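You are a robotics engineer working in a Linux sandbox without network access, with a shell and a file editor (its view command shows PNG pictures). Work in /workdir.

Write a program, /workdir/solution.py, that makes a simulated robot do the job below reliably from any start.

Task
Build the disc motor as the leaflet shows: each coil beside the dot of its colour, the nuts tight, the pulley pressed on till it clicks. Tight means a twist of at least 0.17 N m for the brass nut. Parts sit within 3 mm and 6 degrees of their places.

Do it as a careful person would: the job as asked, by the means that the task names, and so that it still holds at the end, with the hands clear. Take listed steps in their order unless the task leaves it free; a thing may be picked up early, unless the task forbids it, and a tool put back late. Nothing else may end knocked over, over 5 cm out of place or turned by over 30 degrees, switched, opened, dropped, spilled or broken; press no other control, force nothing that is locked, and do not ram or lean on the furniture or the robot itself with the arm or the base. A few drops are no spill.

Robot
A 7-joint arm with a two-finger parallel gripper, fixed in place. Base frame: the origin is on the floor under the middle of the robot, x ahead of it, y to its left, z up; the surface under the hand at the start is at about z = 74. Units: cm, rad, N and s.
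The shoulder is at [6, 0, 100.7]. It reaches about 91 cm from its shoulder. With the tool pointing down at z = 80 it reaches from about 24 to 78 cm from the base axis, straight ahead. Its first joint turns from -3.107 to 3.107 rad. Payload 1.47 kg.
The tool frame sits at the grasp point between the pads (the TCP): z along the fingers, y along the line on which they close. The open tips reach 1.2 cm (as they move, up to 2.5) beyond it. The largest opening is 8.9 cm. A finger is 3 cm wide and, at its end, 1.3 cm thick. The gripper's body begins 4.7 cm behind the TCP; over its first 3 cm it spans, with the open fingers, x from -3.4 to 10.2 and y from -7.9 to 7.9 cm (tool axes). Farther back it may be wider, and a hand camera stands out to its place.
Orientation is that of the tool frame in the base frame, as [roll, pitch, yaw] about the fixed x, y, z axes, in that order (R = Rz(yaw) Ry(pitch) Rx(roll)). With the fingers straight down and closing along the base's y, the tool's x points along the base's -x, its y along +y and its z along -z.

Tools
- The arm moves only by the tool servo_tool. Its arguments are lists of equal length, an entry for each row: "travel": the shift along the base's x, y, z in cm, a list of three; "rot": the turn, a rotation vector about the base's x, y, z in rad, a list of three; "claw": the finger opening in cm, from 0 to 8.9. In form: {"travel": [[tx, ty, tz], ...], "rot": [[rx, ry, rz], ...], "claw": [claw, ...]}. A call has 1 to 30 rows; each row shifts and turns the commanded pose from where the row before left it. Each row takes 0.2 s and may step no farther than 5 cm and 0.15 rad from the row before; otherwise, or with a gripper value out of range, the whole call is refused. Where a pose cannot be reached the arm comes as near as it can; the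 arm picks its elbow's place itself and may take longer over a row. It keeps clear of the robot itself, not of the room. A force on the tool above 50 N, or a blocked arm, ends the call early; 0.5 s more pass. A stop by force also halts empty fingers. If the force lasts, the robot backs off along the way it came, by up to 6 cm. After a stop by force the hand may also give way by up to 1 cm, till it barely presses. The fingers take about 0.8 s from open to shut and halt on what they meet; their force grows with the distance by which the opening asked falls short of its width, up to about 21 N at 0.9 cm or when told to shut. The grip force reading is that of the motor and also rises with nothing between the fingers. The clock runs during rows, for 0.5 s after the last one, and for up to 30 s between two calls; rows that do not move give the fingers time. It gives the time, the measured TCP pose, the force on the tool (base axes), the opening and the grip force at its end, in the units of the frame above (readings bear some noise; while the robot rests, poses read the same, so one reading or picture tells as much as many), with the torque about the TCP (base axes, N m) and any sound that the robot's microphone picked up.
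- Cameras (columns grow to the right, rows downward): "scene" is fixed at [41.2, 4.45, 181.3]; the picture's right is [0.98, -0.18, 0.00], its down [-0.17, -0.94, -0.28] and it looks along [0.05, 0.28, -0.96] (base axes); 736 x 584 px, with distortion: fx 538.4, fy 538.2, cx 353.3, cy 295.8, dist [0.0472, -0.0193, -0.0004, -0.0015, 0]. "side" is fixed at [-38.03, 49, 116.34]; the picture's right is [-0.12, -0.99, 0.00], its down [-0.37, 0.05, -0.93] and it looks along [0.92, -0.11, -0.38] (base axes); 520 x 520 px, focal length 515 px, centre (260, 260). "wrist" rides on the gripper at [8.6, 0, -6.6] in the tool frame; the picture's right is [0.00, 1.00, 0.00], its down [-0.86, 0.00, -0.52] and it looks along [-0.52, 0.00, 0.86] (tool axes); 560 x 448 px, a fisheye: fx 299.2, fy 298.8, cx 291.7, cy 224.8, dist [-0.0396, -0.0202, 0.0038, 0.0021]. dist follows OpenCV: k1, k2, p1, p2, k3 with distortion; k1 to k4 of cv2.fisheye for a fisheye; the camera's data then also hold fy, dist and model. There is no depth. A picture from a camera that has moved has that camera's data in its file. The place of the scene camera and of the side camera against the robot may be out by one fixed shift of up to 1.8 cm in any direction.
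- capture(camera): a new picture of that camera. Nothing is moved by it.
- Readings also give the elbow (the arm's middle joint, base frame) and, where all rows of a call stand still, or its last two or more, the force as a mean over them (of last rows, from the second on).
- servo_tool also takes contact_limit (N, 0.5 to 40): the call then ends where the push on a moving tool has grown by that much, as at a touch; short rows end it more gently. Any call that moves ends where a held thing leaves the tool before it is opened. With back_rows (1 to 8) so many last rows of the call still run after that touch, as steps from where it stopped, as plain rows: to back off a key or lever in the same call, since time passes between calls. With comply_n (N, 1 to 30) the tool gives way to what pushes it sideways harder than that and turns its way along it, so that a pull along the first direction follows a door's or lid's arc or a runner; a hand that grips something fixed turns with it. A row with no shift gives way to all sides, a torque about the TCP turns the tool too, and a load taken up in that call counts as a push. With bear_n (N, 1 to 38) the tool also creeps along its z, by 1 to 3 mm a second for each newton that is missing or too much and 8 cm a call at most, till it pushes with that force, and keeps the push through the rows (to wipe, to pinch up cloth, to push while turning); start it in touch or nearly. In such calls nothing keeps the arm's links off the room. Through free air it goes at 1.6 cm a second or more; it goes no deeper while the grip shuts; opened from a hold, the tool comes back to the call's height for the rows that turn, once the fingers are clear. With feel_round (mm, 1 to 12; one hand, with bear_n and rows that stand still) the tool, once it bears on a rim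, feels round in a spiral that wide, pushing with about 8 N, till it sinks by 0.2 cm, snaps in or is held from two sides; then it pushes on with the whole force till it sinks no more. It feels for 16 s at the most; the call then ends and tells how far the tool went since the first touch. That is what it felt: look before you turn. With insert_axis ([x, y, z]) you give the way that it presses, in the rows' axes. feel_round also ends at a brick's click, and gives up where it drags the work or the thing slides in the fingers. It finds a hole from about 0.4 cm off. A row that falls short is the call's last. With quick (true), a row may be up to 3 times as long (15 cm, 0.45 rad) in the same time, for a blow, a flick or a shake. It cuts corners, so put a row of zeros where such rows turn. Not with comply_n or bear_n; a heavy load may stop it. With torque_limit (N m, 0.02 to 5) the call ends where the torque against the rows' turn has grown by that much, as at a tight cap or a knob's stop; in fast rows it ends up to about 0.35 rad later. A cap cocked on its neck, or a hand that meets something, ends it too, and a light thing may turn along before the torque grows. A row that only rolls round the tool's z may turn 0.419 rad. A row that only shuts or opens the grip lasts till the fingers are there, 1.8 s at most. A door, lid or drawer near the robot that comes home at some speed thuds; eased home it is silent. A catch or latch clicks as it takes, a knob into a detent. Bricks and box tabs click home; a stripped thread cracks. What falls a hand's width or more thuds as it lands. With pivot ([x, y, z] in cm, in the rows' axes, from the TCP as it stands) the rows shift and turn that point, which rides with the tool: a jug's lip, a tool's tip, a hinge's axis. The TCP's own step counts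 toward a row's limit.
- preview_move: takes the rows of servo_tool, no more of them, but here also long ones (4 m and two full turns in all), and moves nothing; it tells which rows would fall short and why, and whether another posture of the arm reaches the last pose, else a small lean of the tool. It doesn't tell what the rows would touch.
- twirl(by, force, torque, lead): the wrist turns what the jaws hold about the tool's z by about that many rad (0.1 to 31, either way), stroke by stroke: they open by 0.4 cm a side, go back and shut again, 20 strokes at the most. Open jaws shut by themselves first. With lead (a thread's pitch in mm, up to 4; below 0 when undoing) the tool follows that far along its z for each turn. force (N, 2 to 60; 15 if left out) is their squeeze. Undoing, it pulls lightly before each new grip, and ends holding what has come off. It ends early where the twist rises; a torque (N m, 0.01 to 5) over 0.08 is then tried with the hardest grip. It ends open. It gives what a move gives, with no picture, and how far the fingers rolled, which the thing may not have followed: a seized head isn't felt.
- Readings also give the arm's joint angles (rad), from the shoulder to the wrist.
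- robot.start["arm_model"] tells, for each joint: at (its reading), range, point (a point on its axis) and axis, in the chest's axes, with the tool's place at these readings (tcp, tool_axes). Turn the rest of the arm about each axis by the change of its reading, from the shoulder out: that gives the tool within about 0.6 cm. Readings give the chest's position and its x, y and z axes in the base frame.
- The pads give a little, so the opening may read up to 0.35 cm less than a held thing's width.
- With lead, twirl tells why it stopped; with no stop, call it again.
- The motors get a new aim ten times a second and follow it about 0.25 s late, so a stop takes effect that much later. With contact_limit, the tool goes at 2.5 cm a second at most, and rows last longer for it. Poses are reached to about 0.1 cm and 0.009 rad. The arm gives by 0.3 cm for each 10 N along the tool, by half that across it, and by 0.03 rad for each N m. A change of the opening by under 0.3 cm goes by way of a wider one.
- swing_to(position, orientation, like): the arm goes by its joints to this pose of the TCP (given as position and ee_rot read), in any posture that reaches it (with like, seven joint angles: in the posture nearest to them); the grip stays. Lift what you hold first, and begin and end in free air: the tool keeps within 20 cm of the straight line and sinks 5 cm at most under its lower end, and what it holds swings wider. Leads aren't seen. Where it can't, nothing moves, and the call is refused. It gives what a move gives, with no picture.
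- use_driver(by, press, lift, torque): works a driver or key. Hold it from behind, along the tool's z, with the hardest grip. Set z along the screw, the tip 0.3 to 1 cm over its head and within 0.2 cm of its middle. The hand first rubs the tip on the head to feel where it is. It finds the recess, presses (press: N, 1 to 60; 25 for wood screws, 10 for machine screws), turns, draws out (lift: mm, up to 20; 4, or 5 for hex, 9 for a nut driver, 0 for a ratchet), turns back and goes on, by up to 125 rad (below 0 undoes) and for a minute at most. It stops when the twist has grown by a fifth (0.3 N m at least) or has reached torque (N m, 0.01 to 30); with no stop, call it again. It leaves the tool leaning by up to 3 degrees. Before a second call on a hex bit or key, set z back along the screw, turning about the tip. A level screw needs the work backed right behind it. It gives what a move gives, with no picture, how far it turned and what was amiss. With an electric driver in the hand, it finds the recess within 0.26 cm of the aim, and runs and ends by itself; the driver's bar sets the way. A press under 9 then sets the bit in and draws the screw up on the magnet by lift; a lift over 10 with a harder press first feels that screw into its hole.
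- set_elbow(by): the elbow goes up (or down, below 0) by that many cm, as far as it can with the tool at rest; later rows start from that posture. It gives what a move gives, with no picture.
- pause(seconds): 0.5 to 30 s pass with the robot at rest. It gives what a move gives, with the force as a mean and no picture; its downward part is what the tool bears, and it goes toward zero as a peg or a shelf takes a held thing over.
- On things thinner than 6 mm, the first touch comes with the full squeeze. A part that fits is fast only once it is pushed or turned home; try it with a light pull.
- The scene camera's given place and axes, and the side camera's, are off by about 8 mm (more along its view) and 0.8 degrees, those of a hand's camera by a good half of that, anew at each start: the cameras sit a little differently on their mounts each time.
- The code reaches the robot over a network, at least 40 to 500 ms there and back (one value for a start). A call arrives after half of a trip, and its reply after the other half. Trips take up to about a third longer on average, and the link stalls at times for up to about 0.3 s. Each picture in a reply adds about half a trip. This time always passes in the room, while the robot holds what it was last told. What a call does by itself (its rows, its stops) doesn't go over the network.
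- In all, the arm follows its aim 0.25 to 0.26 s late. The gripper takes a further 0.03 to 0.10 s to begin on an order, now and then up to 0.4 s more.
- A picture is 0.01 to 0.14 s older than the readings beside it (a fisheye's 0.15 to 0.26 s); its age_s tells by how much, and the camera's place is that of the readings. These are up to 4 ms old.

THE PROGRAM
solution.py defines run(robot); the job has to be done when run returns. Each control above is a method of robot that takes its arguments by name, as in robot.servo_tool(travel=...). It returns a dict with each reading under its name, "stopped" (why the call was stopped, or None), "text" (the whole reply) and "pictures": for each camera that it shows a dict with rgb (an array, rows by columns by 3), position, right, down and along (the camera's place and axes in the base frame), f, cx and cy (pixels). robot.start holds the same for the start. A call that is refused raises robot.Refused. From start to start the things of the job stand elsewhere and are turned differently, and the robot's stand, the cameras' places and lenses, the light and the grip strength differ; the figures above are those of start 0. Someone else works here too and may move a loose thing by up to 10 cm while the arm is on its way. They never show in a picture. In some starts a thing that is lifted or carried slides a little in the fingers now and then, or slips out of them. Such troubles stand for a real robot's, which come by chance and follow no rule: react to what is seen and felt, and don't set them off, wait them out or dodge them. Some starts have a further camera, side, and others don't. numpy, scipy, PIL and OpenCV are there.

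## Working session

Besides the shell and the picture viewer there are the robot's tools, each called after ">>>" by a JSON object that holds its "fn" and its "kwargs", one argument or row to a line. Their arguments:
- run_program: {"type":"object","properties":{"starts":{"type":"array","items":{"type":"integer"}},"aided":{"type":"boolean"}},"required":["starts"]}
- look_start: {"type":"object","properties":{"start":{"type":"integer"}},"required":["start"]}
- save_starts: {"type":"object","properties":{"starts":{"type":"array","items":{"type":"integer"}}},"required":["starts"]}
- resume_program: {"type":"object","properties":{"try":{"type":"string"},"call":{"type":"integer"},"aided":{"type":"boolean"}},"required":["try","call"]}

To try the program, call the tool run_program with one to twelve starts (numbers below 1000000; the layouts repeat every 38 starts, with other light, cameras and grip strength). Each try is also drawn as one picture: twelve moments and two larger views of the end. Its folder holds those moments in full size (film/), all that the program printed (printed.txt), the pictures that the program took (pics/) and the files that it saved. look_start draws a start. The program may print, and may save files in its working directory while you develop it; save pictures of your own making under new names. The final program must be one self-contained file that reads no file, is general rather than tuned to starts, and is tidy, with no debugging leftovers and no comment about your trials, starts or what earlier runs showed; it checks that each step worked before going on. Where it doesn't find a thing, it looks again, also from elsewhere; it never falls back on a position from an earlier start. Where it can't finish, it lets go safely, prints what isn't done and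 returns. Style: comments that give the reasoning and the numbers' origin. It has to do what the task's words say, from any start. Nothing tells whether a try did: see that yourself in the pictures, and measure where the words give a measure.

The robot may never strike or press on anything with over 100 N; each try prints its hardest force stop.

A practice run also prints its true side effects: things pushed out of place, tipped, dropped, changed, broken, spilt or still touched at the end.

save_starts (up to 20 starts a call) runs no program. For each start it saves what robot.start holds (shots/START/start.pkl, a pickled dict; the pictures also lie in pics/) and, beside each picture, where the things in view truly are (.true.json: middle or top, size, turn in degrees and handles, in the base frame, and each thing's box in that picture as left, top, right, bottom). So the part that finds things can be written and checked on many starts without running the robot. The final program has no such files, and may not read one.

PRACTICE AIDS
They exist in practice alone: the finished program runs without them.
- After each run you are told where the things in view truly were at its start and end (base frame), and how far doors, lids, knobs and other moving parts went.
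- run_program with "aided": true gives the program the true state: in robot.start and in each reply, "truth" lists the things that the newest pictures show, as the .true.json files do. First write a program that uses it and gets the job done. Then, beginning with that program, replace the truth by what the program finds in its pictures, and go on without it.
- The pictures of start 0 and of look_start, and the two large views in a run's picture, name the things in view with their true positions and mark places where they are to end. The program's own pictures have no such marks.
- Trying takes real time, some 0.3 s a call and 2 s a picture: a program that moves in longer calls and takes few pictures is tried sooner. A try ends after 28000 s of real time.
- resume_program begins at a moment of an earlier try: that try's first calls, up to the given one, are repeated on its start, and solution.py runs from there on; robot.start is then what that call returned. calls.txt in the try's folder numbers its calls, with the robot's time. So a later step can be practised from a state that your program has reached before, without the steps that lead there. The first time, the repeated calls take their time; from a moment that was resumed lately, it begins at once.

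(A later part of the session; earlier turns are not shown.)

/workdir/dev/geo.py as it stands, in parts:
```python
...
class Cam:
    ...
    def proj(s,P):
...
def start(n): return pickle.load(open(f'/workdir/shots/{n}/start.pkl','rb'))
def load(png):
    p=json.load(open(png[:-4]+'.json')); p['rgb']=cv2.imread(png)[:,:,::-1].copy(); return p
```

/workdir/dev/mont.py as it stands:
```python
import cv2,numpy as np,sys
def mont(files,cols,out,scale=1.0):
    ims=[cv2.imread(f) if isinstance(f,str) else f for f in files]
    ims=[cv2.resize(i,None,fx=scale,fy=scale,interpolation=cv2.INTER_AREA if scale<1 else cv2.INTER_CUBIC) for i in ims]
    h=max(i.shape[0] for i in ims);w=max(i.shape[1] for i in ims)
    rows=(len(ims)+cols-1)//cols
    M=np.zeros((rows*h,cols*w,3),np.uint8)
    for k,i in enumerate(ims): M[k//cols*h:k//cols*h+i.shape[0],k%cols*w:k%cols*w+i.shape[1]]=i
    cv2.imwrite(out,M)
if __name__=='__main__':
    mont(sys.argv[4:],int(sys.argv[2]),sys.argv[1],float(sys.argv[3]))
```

```bash
cd /workdir; ls -R runs | head -60; cut -c1-400 runs/003_start0/printed.txt | grep -v chest | head -150; cat runs/003_start0/calls.txt | cut -c1-200 | head
```

```text
runs:
003_start0

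runs/003_start0:
calls.txt
film
film.png
pics
printed.txt
solution.py

runs/003_start0/film:
00_0s.png
01_5s.png
02_5s.png
03_12s.png
04_18s.png
05_25s.png
06_25s.png
07_31s.png
08_36s.png
09_43s.png
10_43s.png
11_47s.png

runs/003_start0/pics:
000_scene.json
000_scene.png
000_side.json
000_side.png
000_wrist.json
000_wrist.png
004_wrist.json
004_wrist.png
006_wrist.json
006_wrist.png
008_wrist.json
008_wrist.png
010_wrist.json
010_wrist.png
013_wrist.json
013_wrist.png
015_wrist.json
015_wrist.png
021_wrist.json
021_wrist.png
026_wrist.json
026_wrist.png
031_wrist.json
031_wrist.png
036_wrist.json
036_wrist.png
041_wrist.json
041_wrist.png
045_wrist.json
045_wrist.png
GO [ 45  15 105] clock: 2.0
position: [44.97, 14.96, 104.99]
ee_rot: [3.14, 0.004, -2.349]
force: [-0.7, 0.6, 0.5]
wrist_torque: [-0.01, 0.0, -0.02]
finger_gap: 8.86
finger_force: 0.0
joint angles: [1.93, -0.812, -1.098, 1.976, -0.702, 1.6, -2.962]
elbow: [17.17, -16.72, 122.51]
joints allow a turn about the tool's z of: [6.283, -0.349]
GO [81.39 35.25 99.9 ] clock: 5.1
position: [71.36, 29.69, 101.03]
ee_rot: [-3.142, 0.348, -2.349]
force: [0.3, -0.4, 0.3]
wrist_torque: [0.01, -0.02, 0.02]
finger_gap: 8.86
finger_force: 0.0
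joint angles: [2.923, -1.349, -1.26, 1.051, -1.553, 1.6, -3.063]
elbow: [34.64, -1.25, 108.92]
out of reach, approached as far as the arm can: row 11 (row 11: joint 7 at its end (1 is at the shoulder); short by 2.7 cm and 0.035 rad)
joints allow a turn about the tool's z of: [6.109, 0.0]
taken
GO [72.42 44.04 99.9 ] clock: 6.7
position: [71.84, 36.66, 100.61]
ee_rot: [-3.136, 0.424, -2.344]
force: [-0.2, 0.0, 0.3]
wrist_torque: [-0.01, -0.03, 0.01]
finger_gap: 8.86
finger_force: 0.2
joint angles: [3.06, -1.166, -1.67, 0.951, -1.222, 1.304, -3.058]
elbow: [33.76, 3.06, 112.04]
out of reach, approached as far as the arm can: row 3 (row 3: joint 1, 7 at its end (1 is at the shoulder); short by 1.6 cm and 0.017 rad)
joints allow a turn about the tool's z of: [6.109, 0.0]
taken
GO [63.45 52.83 99.9 ] clock: 7.8
position: [71.43, 37.45, 100.52]
ee_rot: [-3.14, 0.428, -2.348]
force: [0.1, -0.4, -0.1]
wrist_torque: [0.01, -0.02, 0.01]
finger_gap: 8.86
finger_force: 0.1
joint angles: [3.067, -1.206, -1.592, 0.955, -1.307, 1.337, -3.03]
elbow: [33.65, 3.16, 110.95]
out of reach, approached as far as the arm can: row 1 (row 1: joint 1, 7 at its end (1 is at the shoulder); short by 1.6 cm and 0.0 rad)
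joints allow a turn about the tool's z of: [5.934, 0.0]
taken
GO [59.99 49.15 91.49] clock: 10.0
position: [59.54, 49.19, 91.62]
ee_rot: [-3.133, 0.49, -2.346]
force: [1.5, -0.8, -0.3]
wrist_torque: [0.0, 0.02, 0.03]
finger_gap: 8.86
finger_force: 0.1
joint angles: [3.058, -1.25, -1.672, 1.415, -1.506, 1.107, -2.557]
elbow: [34.19, 3.0, 109.68]
joints allow a turn about the tool's z of: [5.585, -0.349]
taken
GO [68.96 40.36 91.49] clock: 11.8
position: [68.88, 40.34, 91.26]
ee_rot: [3.134, 0.494, -2.351]
force: [0.2, -0.3, 0.5]
wrist_torque: [-0.05, -0.03, 0.0]
finger_gap: 8.86
finger_force: 0.1
joint angles: [2.936, -1.312, -1.656, 1.286, -1.438, 1.087, -2.831]
elbow: [34.68, -0.73, 107.84]
joints allow a turn about the tool's z of: [5.934, -0.175]
taken
GO [77.93 31.57 91.49] clock: 13.6
position: [75.61, 34.1, 91.43]
ee_rot: [3.133, 0.492, -2.351]
force: [-1.0, 0.5, 0.4]
wrist_torque: [0.02, 0.01, -0.02]
finger_gap: 8.86
finger_force: 0.0
joint angles: [2.95, -1.459, -1.475, 1.052, -1.55, 1.218, -3.061]
elbow: [35.24, -0.75, 104.4]
out of reach, approached as far as the arm can: row 4 (row 4: joint 7 at its end (1 is at the shoulder); short by 1.3 cm and 0.0 rad)
joints allow a turn about the tool's z of: [6.109, 0.0]
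taken
GO [ 50  25 105] clock: 16.8
position: [49.65, 24.9, 105.23]
ee_rot: [-3.134, -0.003, -2.344]
force: [0.5, 1.2, 0.6]
wrist_torque: [-0.02, -0.03, -0.04]
finger_gap: 8.86
finger_force: 0.0
joint angles: [2.588, -1.115, -1.183, 1.607, -1.077, 1.906, -2.71]
elbow: [30.17, -9.56, 115.64]
joints allow a turn about the tool's z of: [6.283, -0.349]
GO [49.65 24.9  95.  ] clock: 18.2
position: [49.78, 24.99, 94.74]
ee_rot: [3.14, -0.005, -2.533]
force: [-0.3, 0.4, 1.0]
wrist_torque: [-0.02, -0.07, -0.01]
finger_gap: 8.86
finger_force: 0.0
joint angles: [2.51, -1.255, -1.306, 1.834, -1.189, 1.735, -2.473]
elbow: [31.08, -11.94, 110.89]
joints allow a turn about the tool's z of: [6.109, -0.524]
GO [42.7  29.62 95.  ] clock: 19.4
position: [42.8, 29.66, 95.23]
ee_rot: [3.14, 0.009, -2.536]
force: [0.1, -0.1, 0.1]
wrist_torque: [-0.02, 0.03, 0.04]
finger_gap: 8.86
finger_force: 0.1
joint angles: [2.562, -1.229, -1.265, 1.963, -1.14, 1.698, -2.281]
elbow: [31.3, -10.53, 111.98]
joints allow a turn about the tool's z of: [5.934, -0.873]
GO [42.7  29.62 89.4 ] clock: 20.4
position: [42.56, 29.84, 89.26]
ee_rot: [-3.138, -0.002, -2.536]
force: [0.2, 0.2, -0.3]
wrist_torque: [-0.06, 0.0, -0.02]
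finger_gap: 8.86
finger_force: 0.1
joint angles: [2.555, -1.288, -1.37, 2.044, -1.229, 1.616, -2.253]
elbow: [32.15, -11.22, 110.01]
joints allow a turn about the tool's z of: [5.934, -0.873]
taken
GO [42.56 29.84 95.  ] clock: 22.4
position: [42.71, 29.71, 95.15]
ee_rot: [3.14, 0.002, -3.018]
force: [-1.1, 0.7, 0.1]
wrist_torque: [0.0, -0.01, 0.0]
finger_gap: 8.86
finger_force: 0.0
joint angles: [2.546, -1.168, -1.295, 1.963, -1.094, 1.649, -1.819]
elbow: [30.95, -10.84, 113.45]
joints allow a turn about the tool's z of: [5.585, -1.222]
GO [53.74  6.51 95.  ] clock: 24.8
position: [53.81, 6.31, 94.85]
ee_rot: [3.136, 0.0, -3.025]
force: [0.0, 0.7, -0.1]
wrist_torque: [0.04, 0.02, 0.05]
finger_gap: 8.86
finger_force: 0.1
joint angles: [2.073, -1.312, -1.244, 1.918, -1.206, 1.773, -2.327]
elbow: [23.91, -22.17, 109.6]
joints allow a turn about the tool's z of: [6.109, -0.698]
GO [53.74  6.51 85.4 ] clock: 26.2
position: [53.69, 6.54, 85.47]
ee_rot: [-3.135, -0.005, -3.016]
force: [0.2, -0.3, 0.4]
wrist_torque: [0.0, -0.02, -0.01]
finger_gap: 8.86
finger_force: 0.1
joint angles: [2.047, -1.401, -1.415, 2.039, -1.351, 1.641, -2.304]
elbow: [23.74, -23.01, 106.19]
1 2.0 s servo_tool
2 5.1 s servo_tool
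3 5.2 s capture
4 6.7 s servo_tool
5 6.8 s capture
6 7.8 s servo_tool
7 7.9 s capture
8 10.0 s servo_tool
9 10.1 s capture
10 11.8 s servo_tool
```

View /workdir/runs/003_start0/film.png

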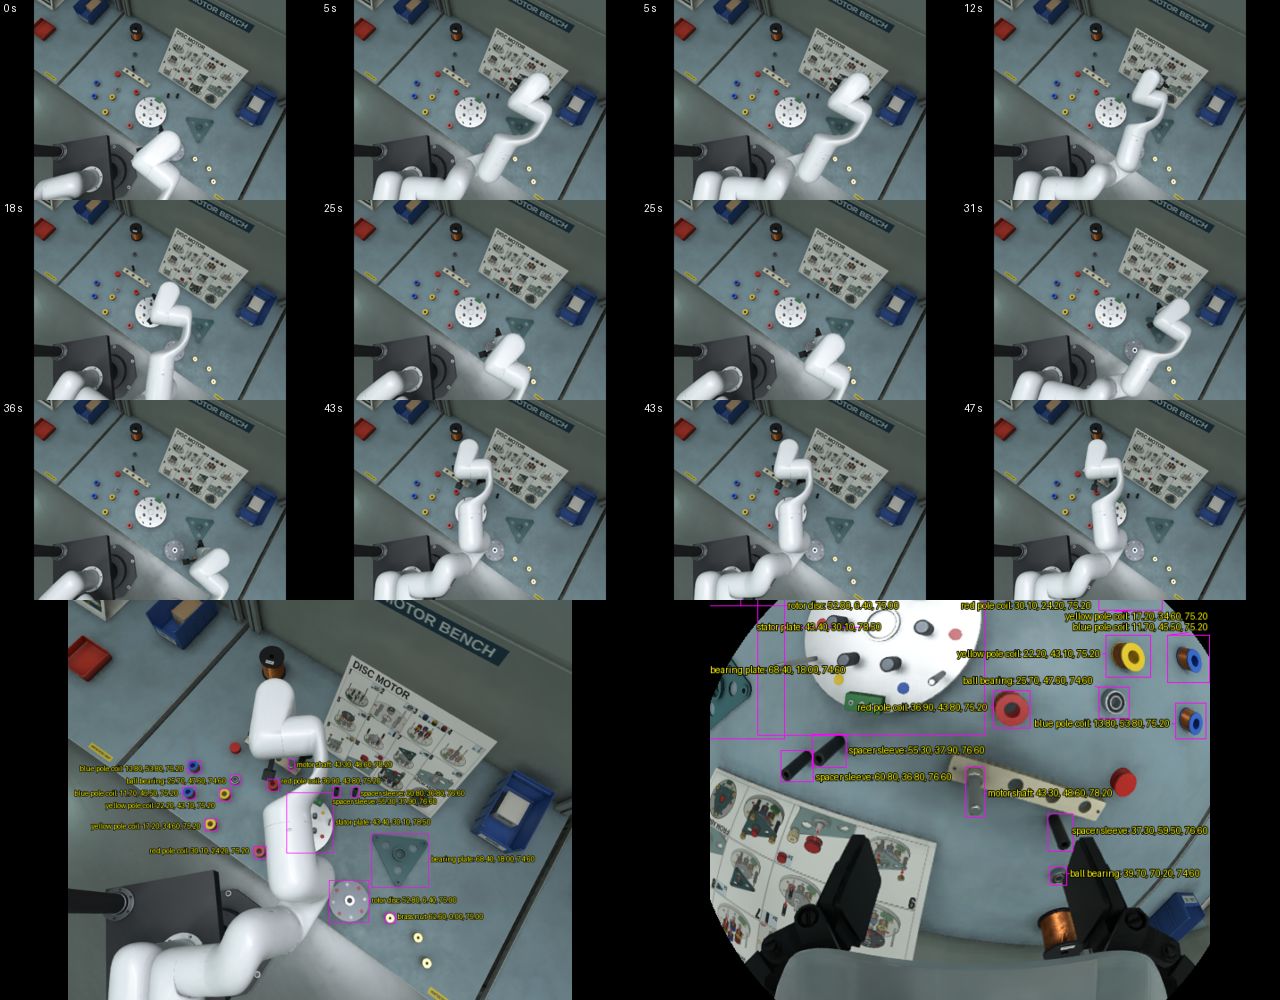

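```bash
cd /workdir; cat > dev/leaf.py <<'E'
import sys; sys.path.insert(0,'dev')
from geo import *
from mont import mont
o=np.array([52.4,53.2,74]);u=np.array([29.9,-29.3,0]);v=np.array([10.8,11.5,26.3])
a,b=np.meshgrid(np.linspace(-.05,1.05,1900),np.linspace(1.05,-.05,1400))
P=o+a[...,None]*u+b[...,None]*v
for n in ['004','006','008','010','013','015']:
    c=Cam(load(f'runs/003_start0/pics/{n}_wrist.png'));uv=c.proj(P).astype('f4')
    cv2.imwrite(f'v/leaf{n}.png',cv2.remap(c.rgb[:,:,::-1],uv[...,0],uv[...,1],cv2.INTER_CUBIC))
E
python3 dev/leaf.py
```

```text
(no output)
```

View /workdir/v/leaf013.png

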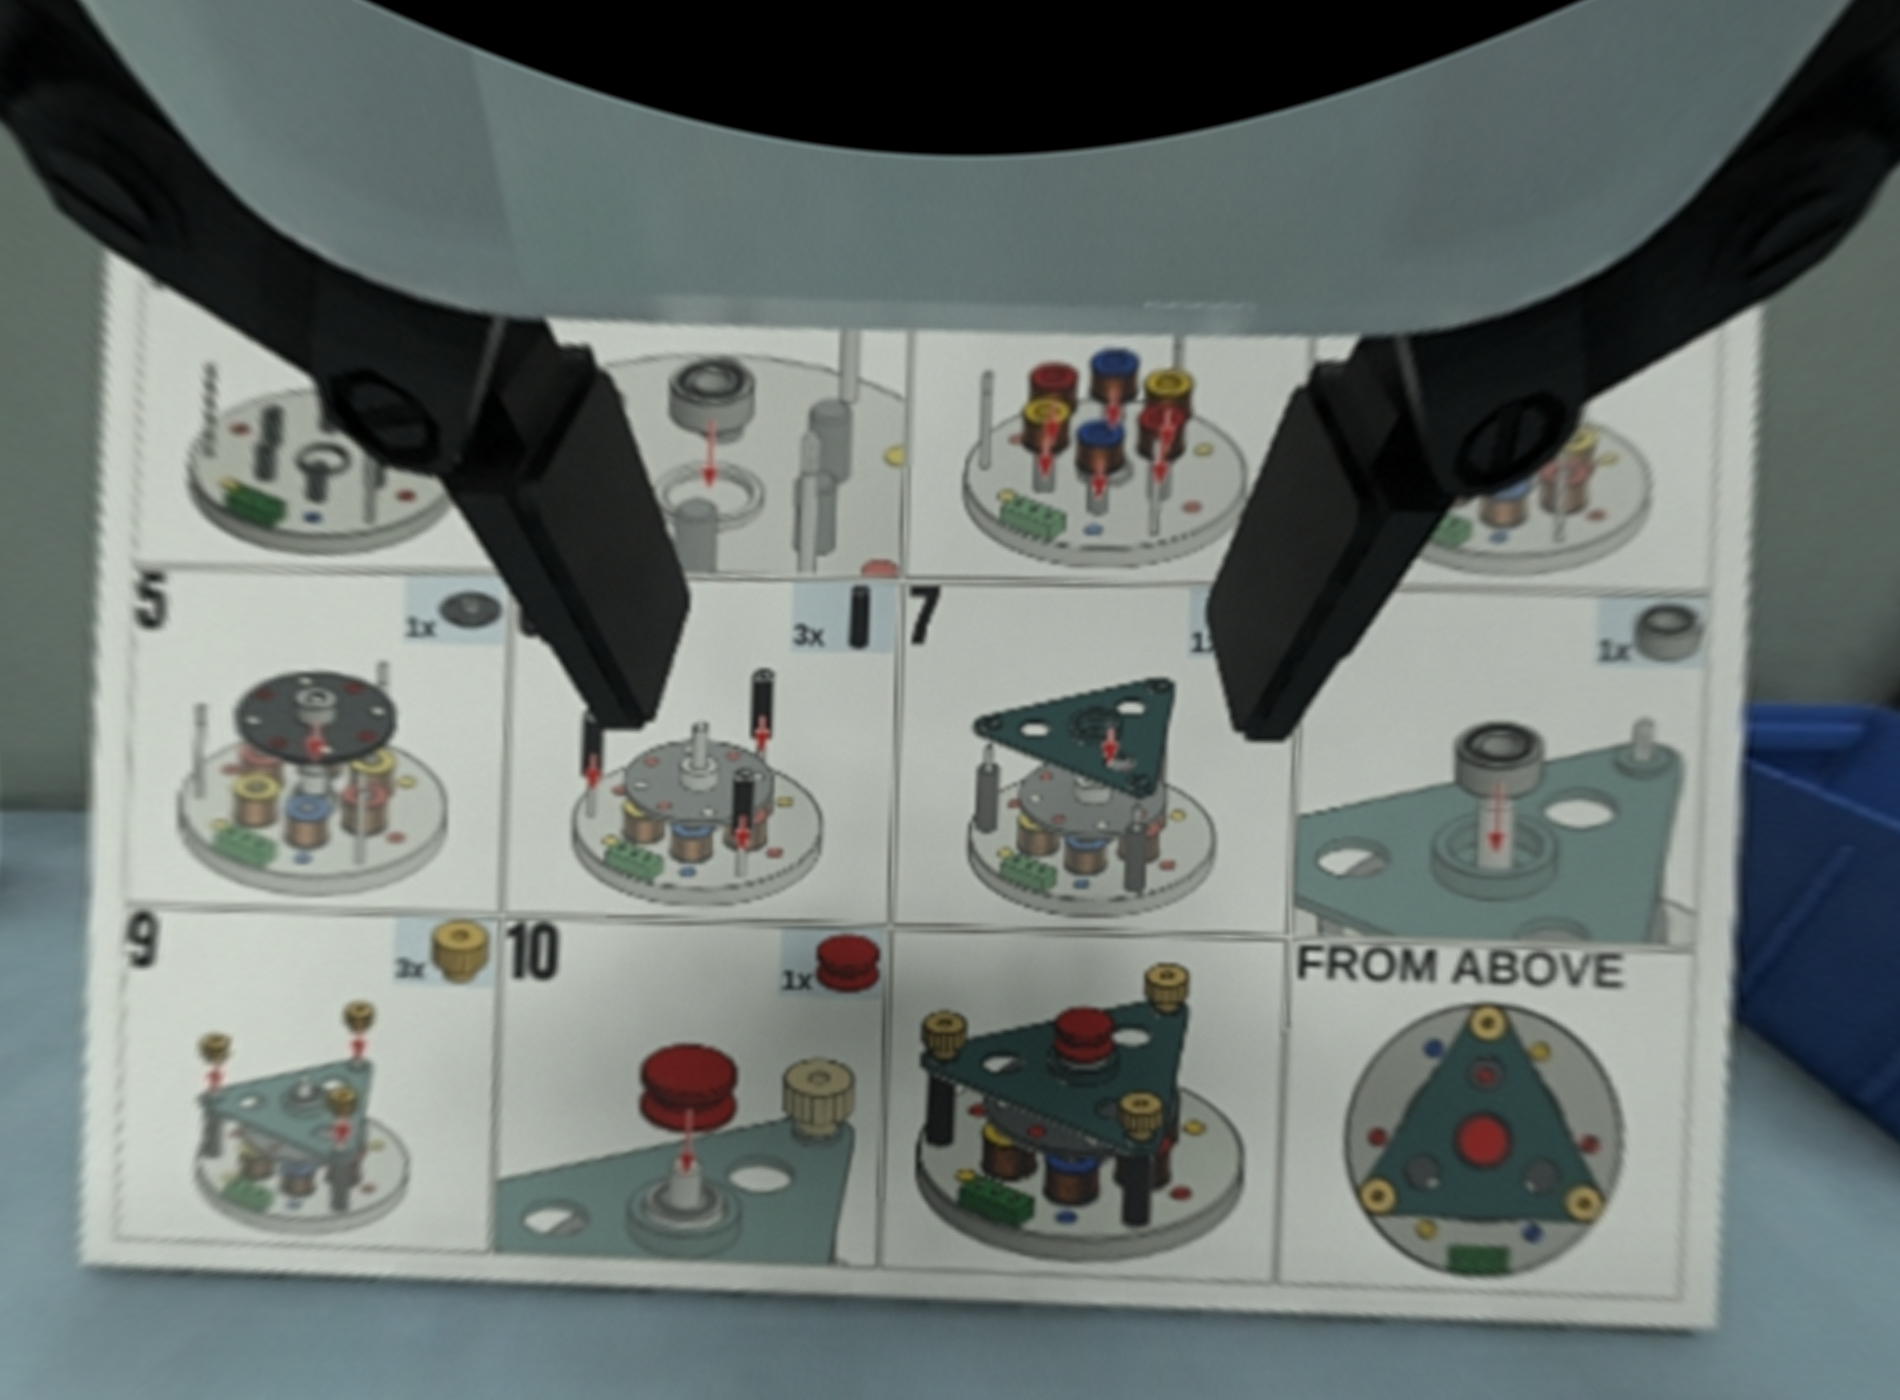

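View /workdir/v/leaf008.png

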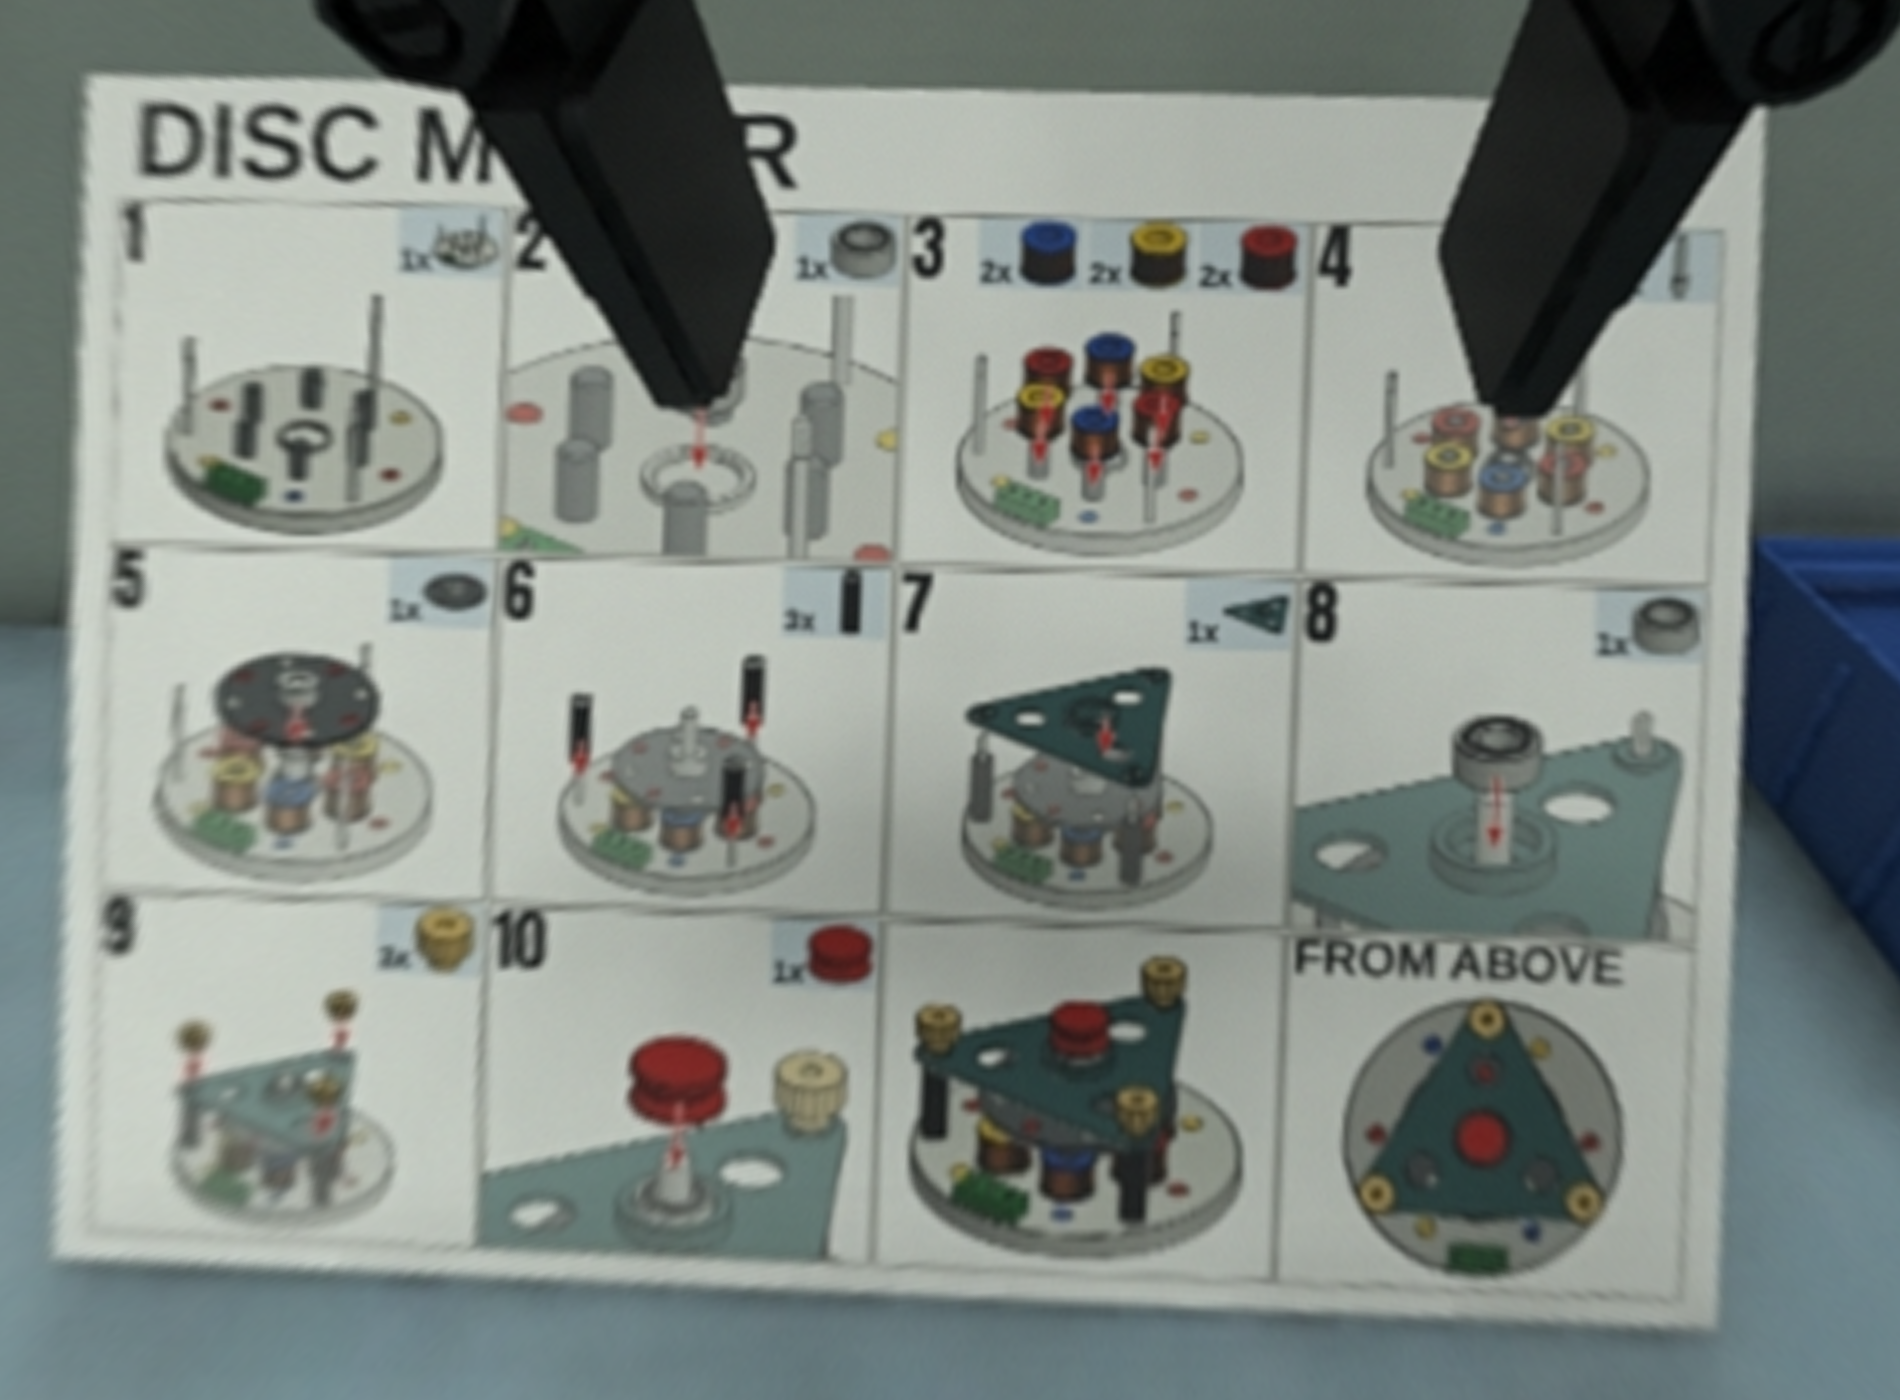

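```bash
cd /workdir; python3 dev/mont.py v/a.png 2 1.7 runs/003_start0/pics/{021,026,031,036}_wrist.png; grep -A12 "GO" runs/003_start0/printed.txt | grep -E "GO|position: \[[1-9]|out of" | tail -40 | cut -c1-200
```

```text
GO [42.56 29.84 95.  ] clock: 22.4
position: [42.71, 29.71, 95.15]
GO [53.74  6.51 95.  ] clock: 24.8
position: [53.81, 6.31, 94.85]
GO [53.74  6.51 85.4 ] clock: 26.2
position: [53.69, 6.54, 85.47]
GO [53.69  6.54 95.  ] clock: 27.8
position: [53.68, 6.62, 95.05]
GO [69.32 18.24 95.  ] clock: 29.8
position: [69.02, 18.09, 94.64]
GO [69.32 18.24 85.4 ] clock: 31.2
position: [69.34, 18.43, 85.56]
GO [69.34 18.43 95.  ] clock: 32.8
position: [69.38, 18.34, 95.02]
GO [64.45  0.   95.  ] clock: 35.0
position: [64.72, -0.24, 94.84]
GO [64.45  0.   83.4 ] clock: 36.4
position: [64.26, 0.21, 83.7]
GO [64.26  0.21 95.  ] clock: 38.6
position: [64.38, 0.27, 91.85]
out of reach, approached as far as the arm can: row 6 (row 6: joint 7 at its end (1 is at the shoulder); short by 0.4 cm and 0.035 rad)
chest axes: [[1.0, 0.0, 0.0], [0.0, 1.0, 0.0], [0.0, 0.0, 1.0]] [] ['stopped', 'text', 'clock', 'position', 'ee_rot', 'force', 'wrist_torque', 'finger_gap', 'finger_force', 'joint angles', 'elbow', 'o
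GO [43.33 48.64 95.  ] clock: 42.8
position: [45.85, 43.18, 94.53]
out of reach, approached as far as the arm can: row 17 (row 17: joint 1 at its end (1 is at the shoulder); short by 3.1 cm and 0.017 rad)
chest axes: [[1.0, 0.0, 0.0], [0.0, 1.0, 0.0], [0.0, 0.0, 1.0]] [] ['stopped', 'text', 'clock', 'position', 'ee_rot', 'force', 'wrist_torque', 'finger_gap', 'finger_force', 'joint angles', 'elbow', 'o
GO [43.33 48.64 87.4 ] clock: 43.6
position: [45.82, 43.27, 94.32]
out of reach, approached as far as the arm can: row 1 (row 1: joint 1 at its end (1 is at the shoulder); short by 2.3 cm and 0.017 rad)
chest axes: [[1.0, 0.0, 0.0], [0.0, 1.0, 0.0], [0.0, 0.0, 1.0]] [] ['stopped', 'text', 'clock', 'position', 'ee_rot', 'force', 'wrist_torque', 'finger_gap', 'finger_force', 'joint angles', 'elbow', 'o
GO [45.82 43.27 95.  ] clock: 45.0
position: [45.79, 43.16, 95.04]
GO [26.44 50.84 95.  ] clock: 45.8
position: [44.07, 43.83, 95.19]
out of reach, approached as far as the arm can: row 1 (row 1: joint 1 at its end (1 is at the shoulder); short by 1.2 cm and 0.0 rad)
chest axes: [[1.0, 0.0, 0.0], [0.0, 1.0, 0.0], [0.0, 0.0, 1.0]] [] ['stopped', 'text', 'clock', 'position', 'ee_rot', 'force', 'wrist_torque', 'finger_gap', 'finger_force', 'joint angles', 'elbow', 'o
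GO [26.44 50.84 85.4 ] clock: 46.9
position: [41.59, 44.69, 93.71]
out of reach, approached as far as the arm can: row 2 (row 2: joint 1 at its end (1 is at the shoulder); short by 2.3 cm and 0.0 rad)
chest axes: [[1.0, 0.0, 0.0], [0.0, 1.0, 0.0], [0.0, 0.0, 1.0]] [] ['stopped', 'text', 'clock', 'position', 'ee_rot', 'force', 'wrist_torque', 'finger_gap', 'finger_force', 'joint angles', 'elbow', 'o
```

View /workdir/v/a.png

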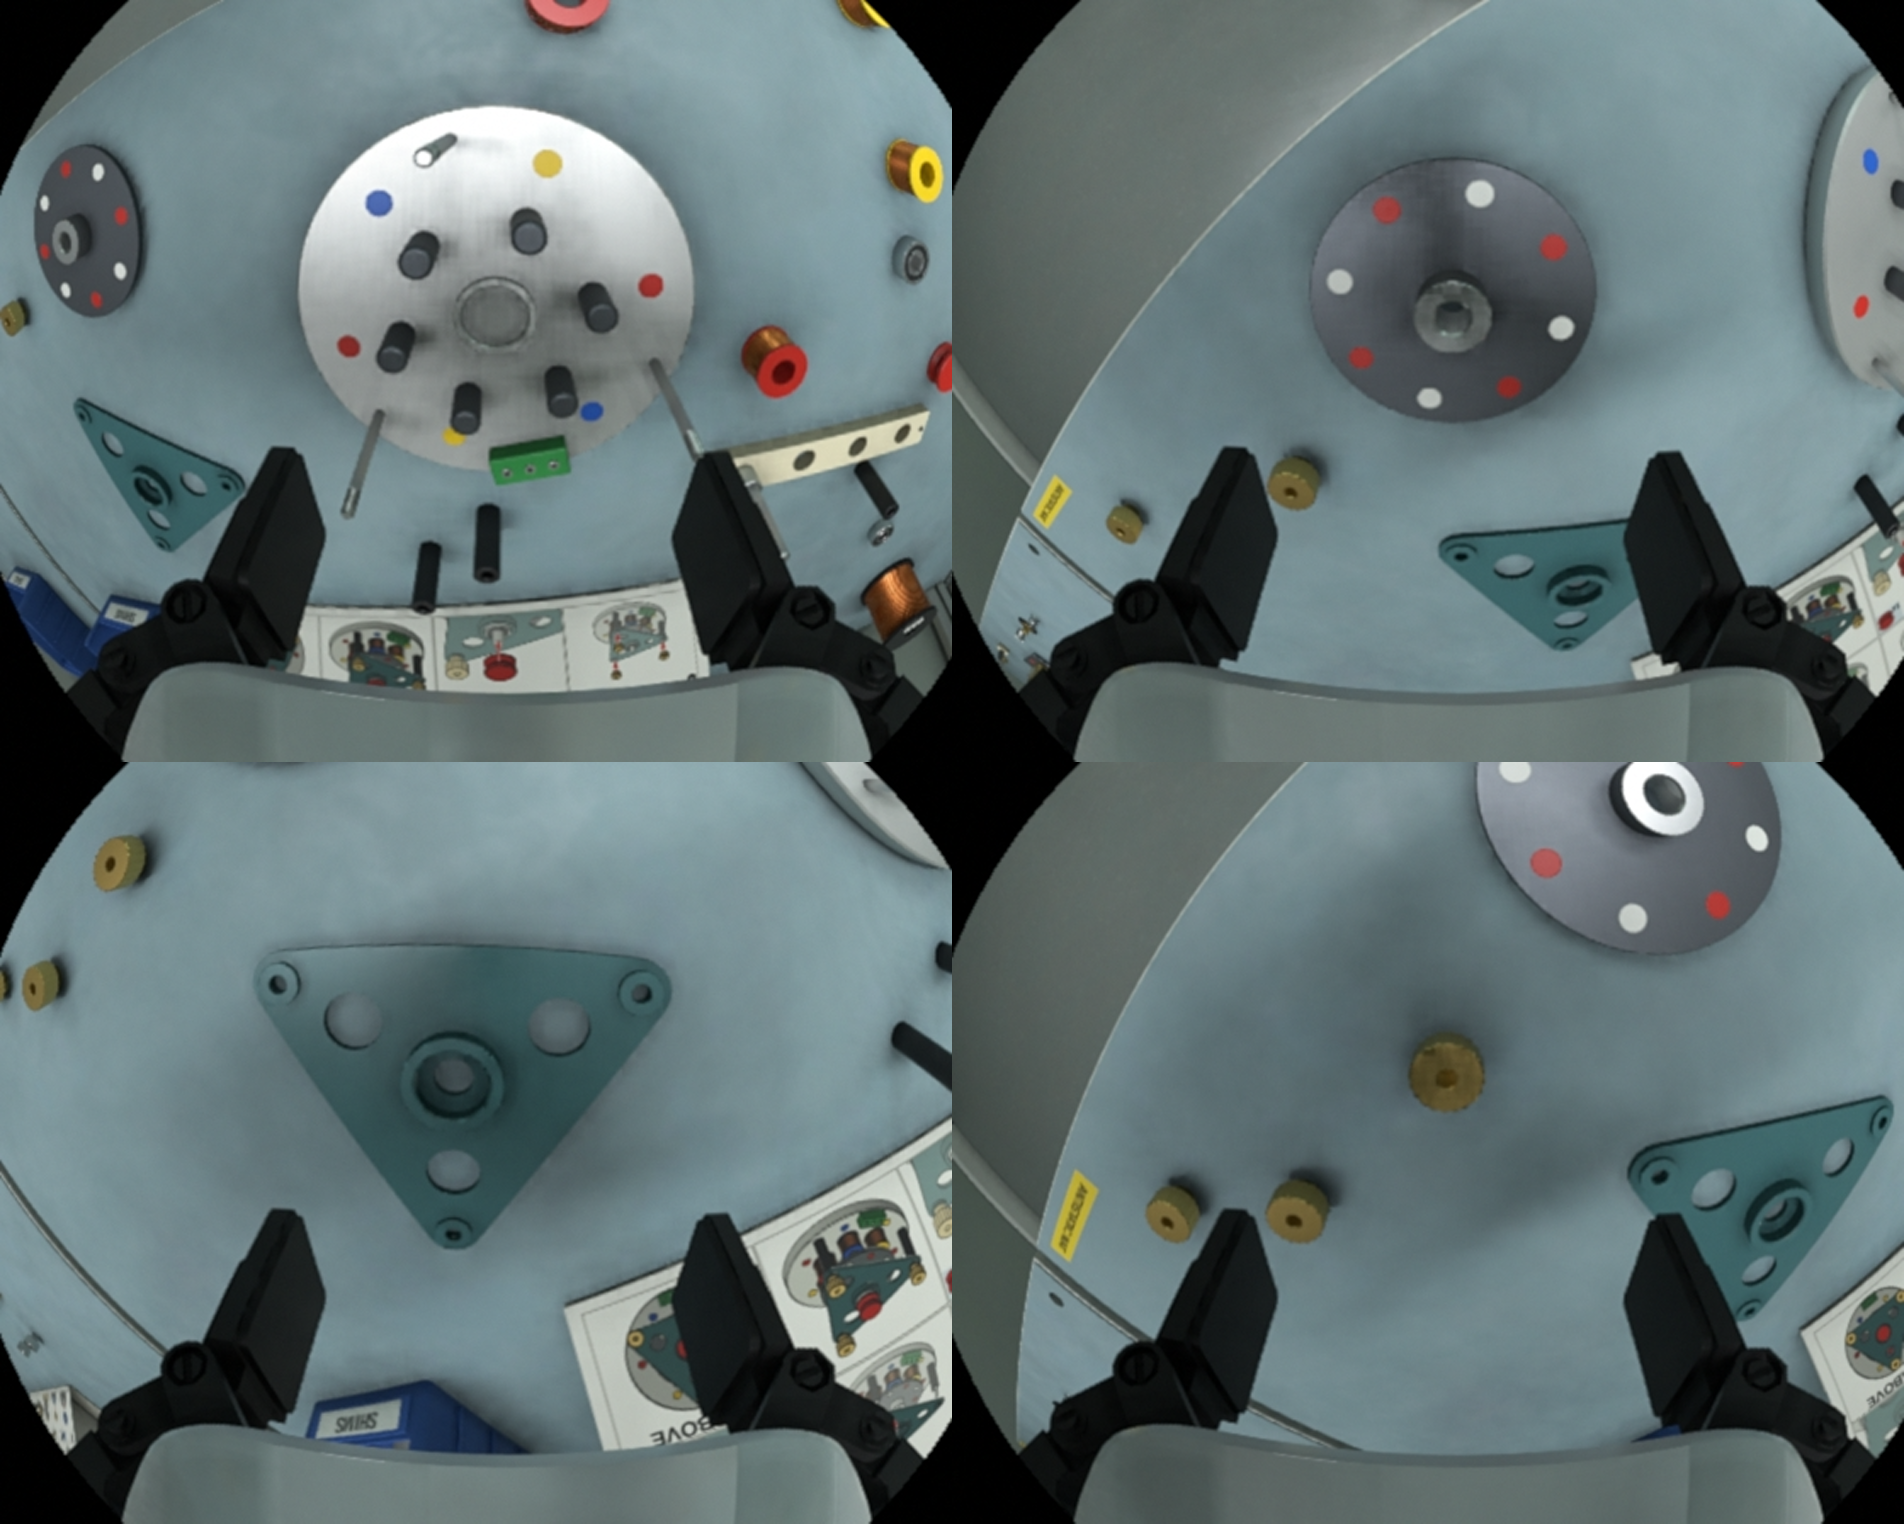

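```bash
cd /workdir; python3 - <<'E'
import json,pickle,numpy as np
for s in range(38):
    st=pickle.load(open(f'shots/{s}/start.pkl','rb'))
    T=json.load(open(f'shots/{s}/pics/000_scene.true.json'))['things']
    am=st['arm_model'];sh=np.array(st['chest position'])+np.array(st['chest axes']).T@am['point'][0]
    d=sorted([(round(float(np.hypot(*(np.array(t['centre'])-sh)[:2])),1),t['name'][:9]) for t in T])
    print(s,sh.round(1),np.round(am['axis'][0],2),st['joint angles'],round(st['ee_rot'][2],2),d[0],d[-3:])
E
```

```text
0 [  6.   -0.  100.7] [0. 0. 1.] [1.62, -0.744, -1.11, 2.15, -0.661, 1.419, -2.382] 3.14 (34.2, 'red pole ') [(66.0, 'spacer sl'), (67.2, 'spacer sl'), (77.9, 'ball bear')]
1 [  6.    0.  100.7] [0. 0. 1.] [1.347, 0.065, 0.007, 1.747, 0.0, 1.33, -1.787] 3.14 (37.4, 'red pole ') [(62.1, 'spacer sl'), (62.2, 'motor sha'), (66.2, 'bearing p')]
2 [  6.   -0.  100.7] [0. 0. 1.] [0.888, -0.48, 0.002, 2.443, 0.002, 1.178, -2.251] 3.14 (32.7, 'red pole ') [(66.0, 'spacer sl'), (67.4, 'ball bear'), (71.7, 'bearing p')]
3 [  6.   -0.  100.7] [0. 0. 1.] [1.278, -0.983, -0.757, 2.142, -0.625, 1.782, -2.496] 3.14 (28.2, 'blue pole') [(62.7, 'spacer sl'), (73.6, 'bearing p'), (76.2, 'brass nut')]
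4 [  6.   -0.  100.7] [0. 0. 1.] [1.613, -0.728, -1.131, 2.182, -0.66, 1.372, -2.384] 3.14 (43.1, 'ball bear') [(71.9, 'motor sha'), (73.7, 'bearing p'), (84.8, 'spacer sl')]
5 [  6.   -0.  100.7] [0. 0. 1.] [0.874, -0.075, 0.019, 1.916, 0.002, 1.3, -2.248] -3.14 (36.7, 'yellow po') [(67.0, 'ball bear'), (67.3, 'spacer sl'), (77.3, 'bearing p')]
6 [  6.   -0.  100.7] [0. 0. 1.] [0.922, -0.356, -0.735, 2.133, -0.246, 1.286, -2.852] 3.14 (47.4, 'yellow po') [(70.9, 'motor sha'), (76.1, 'spacer sl'), (85.2, 'bearing p')]
7 [  6.   -0.  100.7] [0. 0. 1.] [0.742, -0.215, -0.052, 1.923, -0.012, 1.433, -2.447] 3.14 (28.6, 'yellow po') [(58.9, 'spacer sl'), (60.2, 'ball bear'), (62.4, 'bearing p')]
8 [  6.    0.  100.7] [0. 0. 1.] [1.018, -0.136, 0.017, 1.951, 0.002, 1.326, -2.107] -3.14 (33.4, 'red pole ') [(56.5, 'spacer sl'), (57.3, 'brass nut'), (68.9, 'bearing p')]
9 [  6.    0.  100.7] [0. 0. 1.] [-1.763, -0.747, 1.038, 1.969, 0.625, 1.606, 2.297] -3.14 (38.4, 'red pole ') [(69.3, 'ball bear'), (71.0, 'spacer sl'), (72.8, 'bearing p')]
10 [  6.   -0.  100.7] [0. 0. 1.] [1.089, -0.356, -0.005, 2.093, -0.002, 1.405, -2.058] 3.14 (40.1, 'ball bear') [(67.3, 'spacer sl'), (71.8, 'spacer sl'), (72.7, 'bearing p')]
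11 [  6.    0.  100.7] [0. 0. 1.] [-1.686, -0.764, 1.021, 1.915, 0.634, 1.669, 2.395] -3.14 (42.1, 'red pole ') [(67.5, 'ball bear'), (73.3, 'bearing p'), (79.8, 'spacer sl')]
12 [  6.   -0.  100.7] [0. 0. 1.] [1.496, -0.684, -1.244, 1.946, -0.644, 1.477, -2.733] -3.14 (38.1, 'ball bear') [(66.1, 'blue pole'), (76.3, 'bearing p'), (80.1, 'spacer sl')]
13 [  6.   -0.  100.7] [0. 0. 1.] [1.452, -0.754, -1.087, 2.065, -0.654, 1.504, -2.587] 3.14 (34.7, 'yellow po') [(61.3, 'motor sha'), (66.9, 'ball bear'), (68.9, 'bearing p')]
14 [  6.    0.  100.7] [0. 0. 1.] [-0.279, 0.014, -0.112, 1.962, 0.002, 1.166, 2.749] 3.14 (27.7, 'red pole ') [(56.2, 'blue pole'), (64.9, 'ball bear'), (68.7, 'ball bear')]
15 [  6.   -0.  100.7] [0. 0. 1.] [-1.717, -0.761, 1.026, 1.934, 0.634, 1.648, 2.354] -3.14 (35.4, 'blue pole') [(67.0, 'ball bear'), (73.5, 'bearing p'), (75.0, 'brass nut')]
16 [  6.   -0.  100.7] [0. 0. 1.] [0.461, -0.08, 0.002, 1.962, 0.0, 1.26, -2.679] -3.14 (34.5, 'spacer sl') [(60.8, 'motor sha'), (62.1, 'spacer sl'), (70.0, 'bearing p')]
17 [  6.    0.  100.7] [0. 0. 1.] [-0.674, -0.232, 0.178, 2.157, 0.044, 1.213, 2.627] 3.14 (30.4, 'red pole ') [(61.6, 'spacer sl'), (63.4, 'spacer sl'), (69.8, 'bearing p')]
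18 [  6.   -0.  100.7] [0. 0. 1.] [1.593, -0.752, -1.065, 2.068, -0.642, 1.513, -2.426] 3.14 (45.7, 'red pole ') [(71.2, 'motor sha'), (74.9, 'spacer sl'), (79.8, 'bearing p')]
19 [  6.   -0.  100.7] [0. 0. 1.] [1.363, -0.85, -1.04, 2.162, -0.707, 1.518, -2.578] 3.14 (41.7, 'yellow po') [(71.2, 'motor sha'), (77.0, 'spacer sl'), (77.7, 'bearing p')]
20 [  6.    0.  100.7] [0. 0. 1.] [-1.747, -0.756, 1.047, 1.998, 0.635, 1.581, 2.3] -3.14 (32.6, 'red pole ') [(57.2, 'motor sha'), (65.1, 'spacer sl'), (67.8, 'spacer sl')]
21 [  6.   -0.  100.7] [0. 0. 1.] [1.035, -0.37, 0.03, 2.089, 0.012, 1.421, -2.08] -3.14 (31.8, 'yellow po') [(66.5, 'spacer sl'), (67.0, 'brass nut'), (79.2, 'bearing p')]
22 [  6.    0.  100.7] [0. 0. 1.] [0.599, -0.017, 0.016, 1.976, 0.0, 1.183, -2.527] 3.14 (41.2, 'red pole ') [(65.5, 'spacer sl'), (67.0, 'spacer sl'), (77.3, 'spacer sl')]
23 [  6.   -0.  100.7] [0. 0. 1.] [1.396, -0.794, -1.075, 2.114, -0.681, 1.499, -2.599] 3.14 (31.9, 'spacer sl') [(60.8, 'motor sha'), (63.5, 'ball bear'), (76.7, 'bearing p')]
24 [  6.   -0.  100.7] [0. 0. 1.] [0.759, -0.195, -0.002, 2.173, 0.0, 1.164, -2.384] -3.14 (41.1, 'red pole ') [(69.6, 'bearing p'), (75.0, 'spacer sl'), (82.8, 'spacer sl')]
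25 [  6.   -0.  100.7] [0. 0. 1.] [1.04, -0.288, -0.002, 2.061, 0.0, 1.368, -2.103] 3.14 (44.0, 'yellow po') [(70.9, 'motor sha'), (71.4, 'spacer sl'), (87.6, 'bearing p')]
26 [  6.   -0.  100.7] [0. 0. 1.] [1.012, 0.059, 0.012, 1.749, 0.0, 1.333, -2.117] -3.14 (34.9, 'red pole ') [(68.8, 'spacer sl'), (70.1, 'bearing p'), (72.1, 'ball bear')]
27 [  6.   -0.  100.7] [0. 0. 1.] [1.536, -0.752, -1.047, 2.03, -0.634, 1.553, -2.494] 3.14 (36.1, 'red pole ') [(67.8, 'ball bear'), (69.9, 'bearing p'), (72.0, 'spacer sl')]
28 [  6.   -0.  100.7] [0. 0. 1.] [-1.686, -0.761, 1.018, 1.899, 0.632, 1.682, 2.402] 3.14 (28.7, 'red pole ') [(51.4, 'ball bear'), (56.3, 'motor sha'), (58.6, 'bearing p')]
29 [  6.   -0.  100.7] [0. 0. 1.] [-0.75, -0.26, 0.426, 1.951, 0.108, 1.428, 2.789] 3.14 (40.3, 'yellow po') [(72.8, 'spacer sl'), (77.5, 'bearing p'), (80.0, 'spacer sl')]
30 [  6.   -0.  100.7] [0. 0. 1.] [1.326, -0.229, 0.037, 1.95, 0.009, 1.421, -1.78] 3.14 (37.6, 'red pole ') [(74.5, 'bearing p'), (76.8, 'ball bear'), (77.0, 'ball bear')]
31 [  6.   -0.  100.7] [0. 0. 1.] [0.991, -0.115, 0.024, 2.068, 0.003, 1.189, -2.128] 3.14 (40.2, 'yellow po') [(66.9, 'spacer sl'), (69.2, 'ball bear'), (72.5, 'bearing p')]
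32 [  6.    0.  100.7] [0. 0. 1.] [1.456, -0.862, -0.822, 2.182, -0.592, 1.621, -2.33] 3.14 (35.1, 'red pole ') [(57.2, 'motor sha'), (58.3, 'spacer sl'), (62.7, 'bearing p')]
33 [  6.    0.  100.7] [0. 0. 1.] [1.442, -0.482, -0.815, 2.047, -0.346, 1.447, -2.409] 3.14 (43.8, 'yellow po') [(71.0, 'spacer sl'), (71.2, 'motor sha'), (81.5, 'bearing p')]
34 [  6.   -0.  100.7] [0. 0. 1.] [1.297, -0.485, -0.714, 2.241, -0.323, 1.293, -2.407] 3.14 (45.5, 'spacer sl') [(70.9, 'motor sha'), (82.3, 'ball bear'), (82.9, 'bearing p')]
35 [  6.    0.  100.7] [0. 0. 1.] [1.201, 0.058, 0.002, 1.796, 0.0, 1.288, -1.939] 3.14 (33.7, 'red pole ') [(62.3, 'brass nut'), (69.9, 'bearing p'), (74.3, 'ball bear')]
36 [  6.   -0.  100.7] [0. 0. 1.] [0.805, 0.024, 0.0, 1.81, 0.0, 1.309, -2.337] -3.14 (39.1, 'red pole ') [(66.1, 'spacer sl'), (72.0, 'spacer sl'), (73.2, 'bearing p')]
37 [  6.   -0.  100.7] [0. 0. 1.] [1.592, -0.62, -1.173, 2.135, -0.586, 1.323, -2.482] 3.14 (43.8, 'red pole ') [(72.4, 'ball bear'), (73.7, 'spacer sl'), (76.5, 'ball bear')]
```

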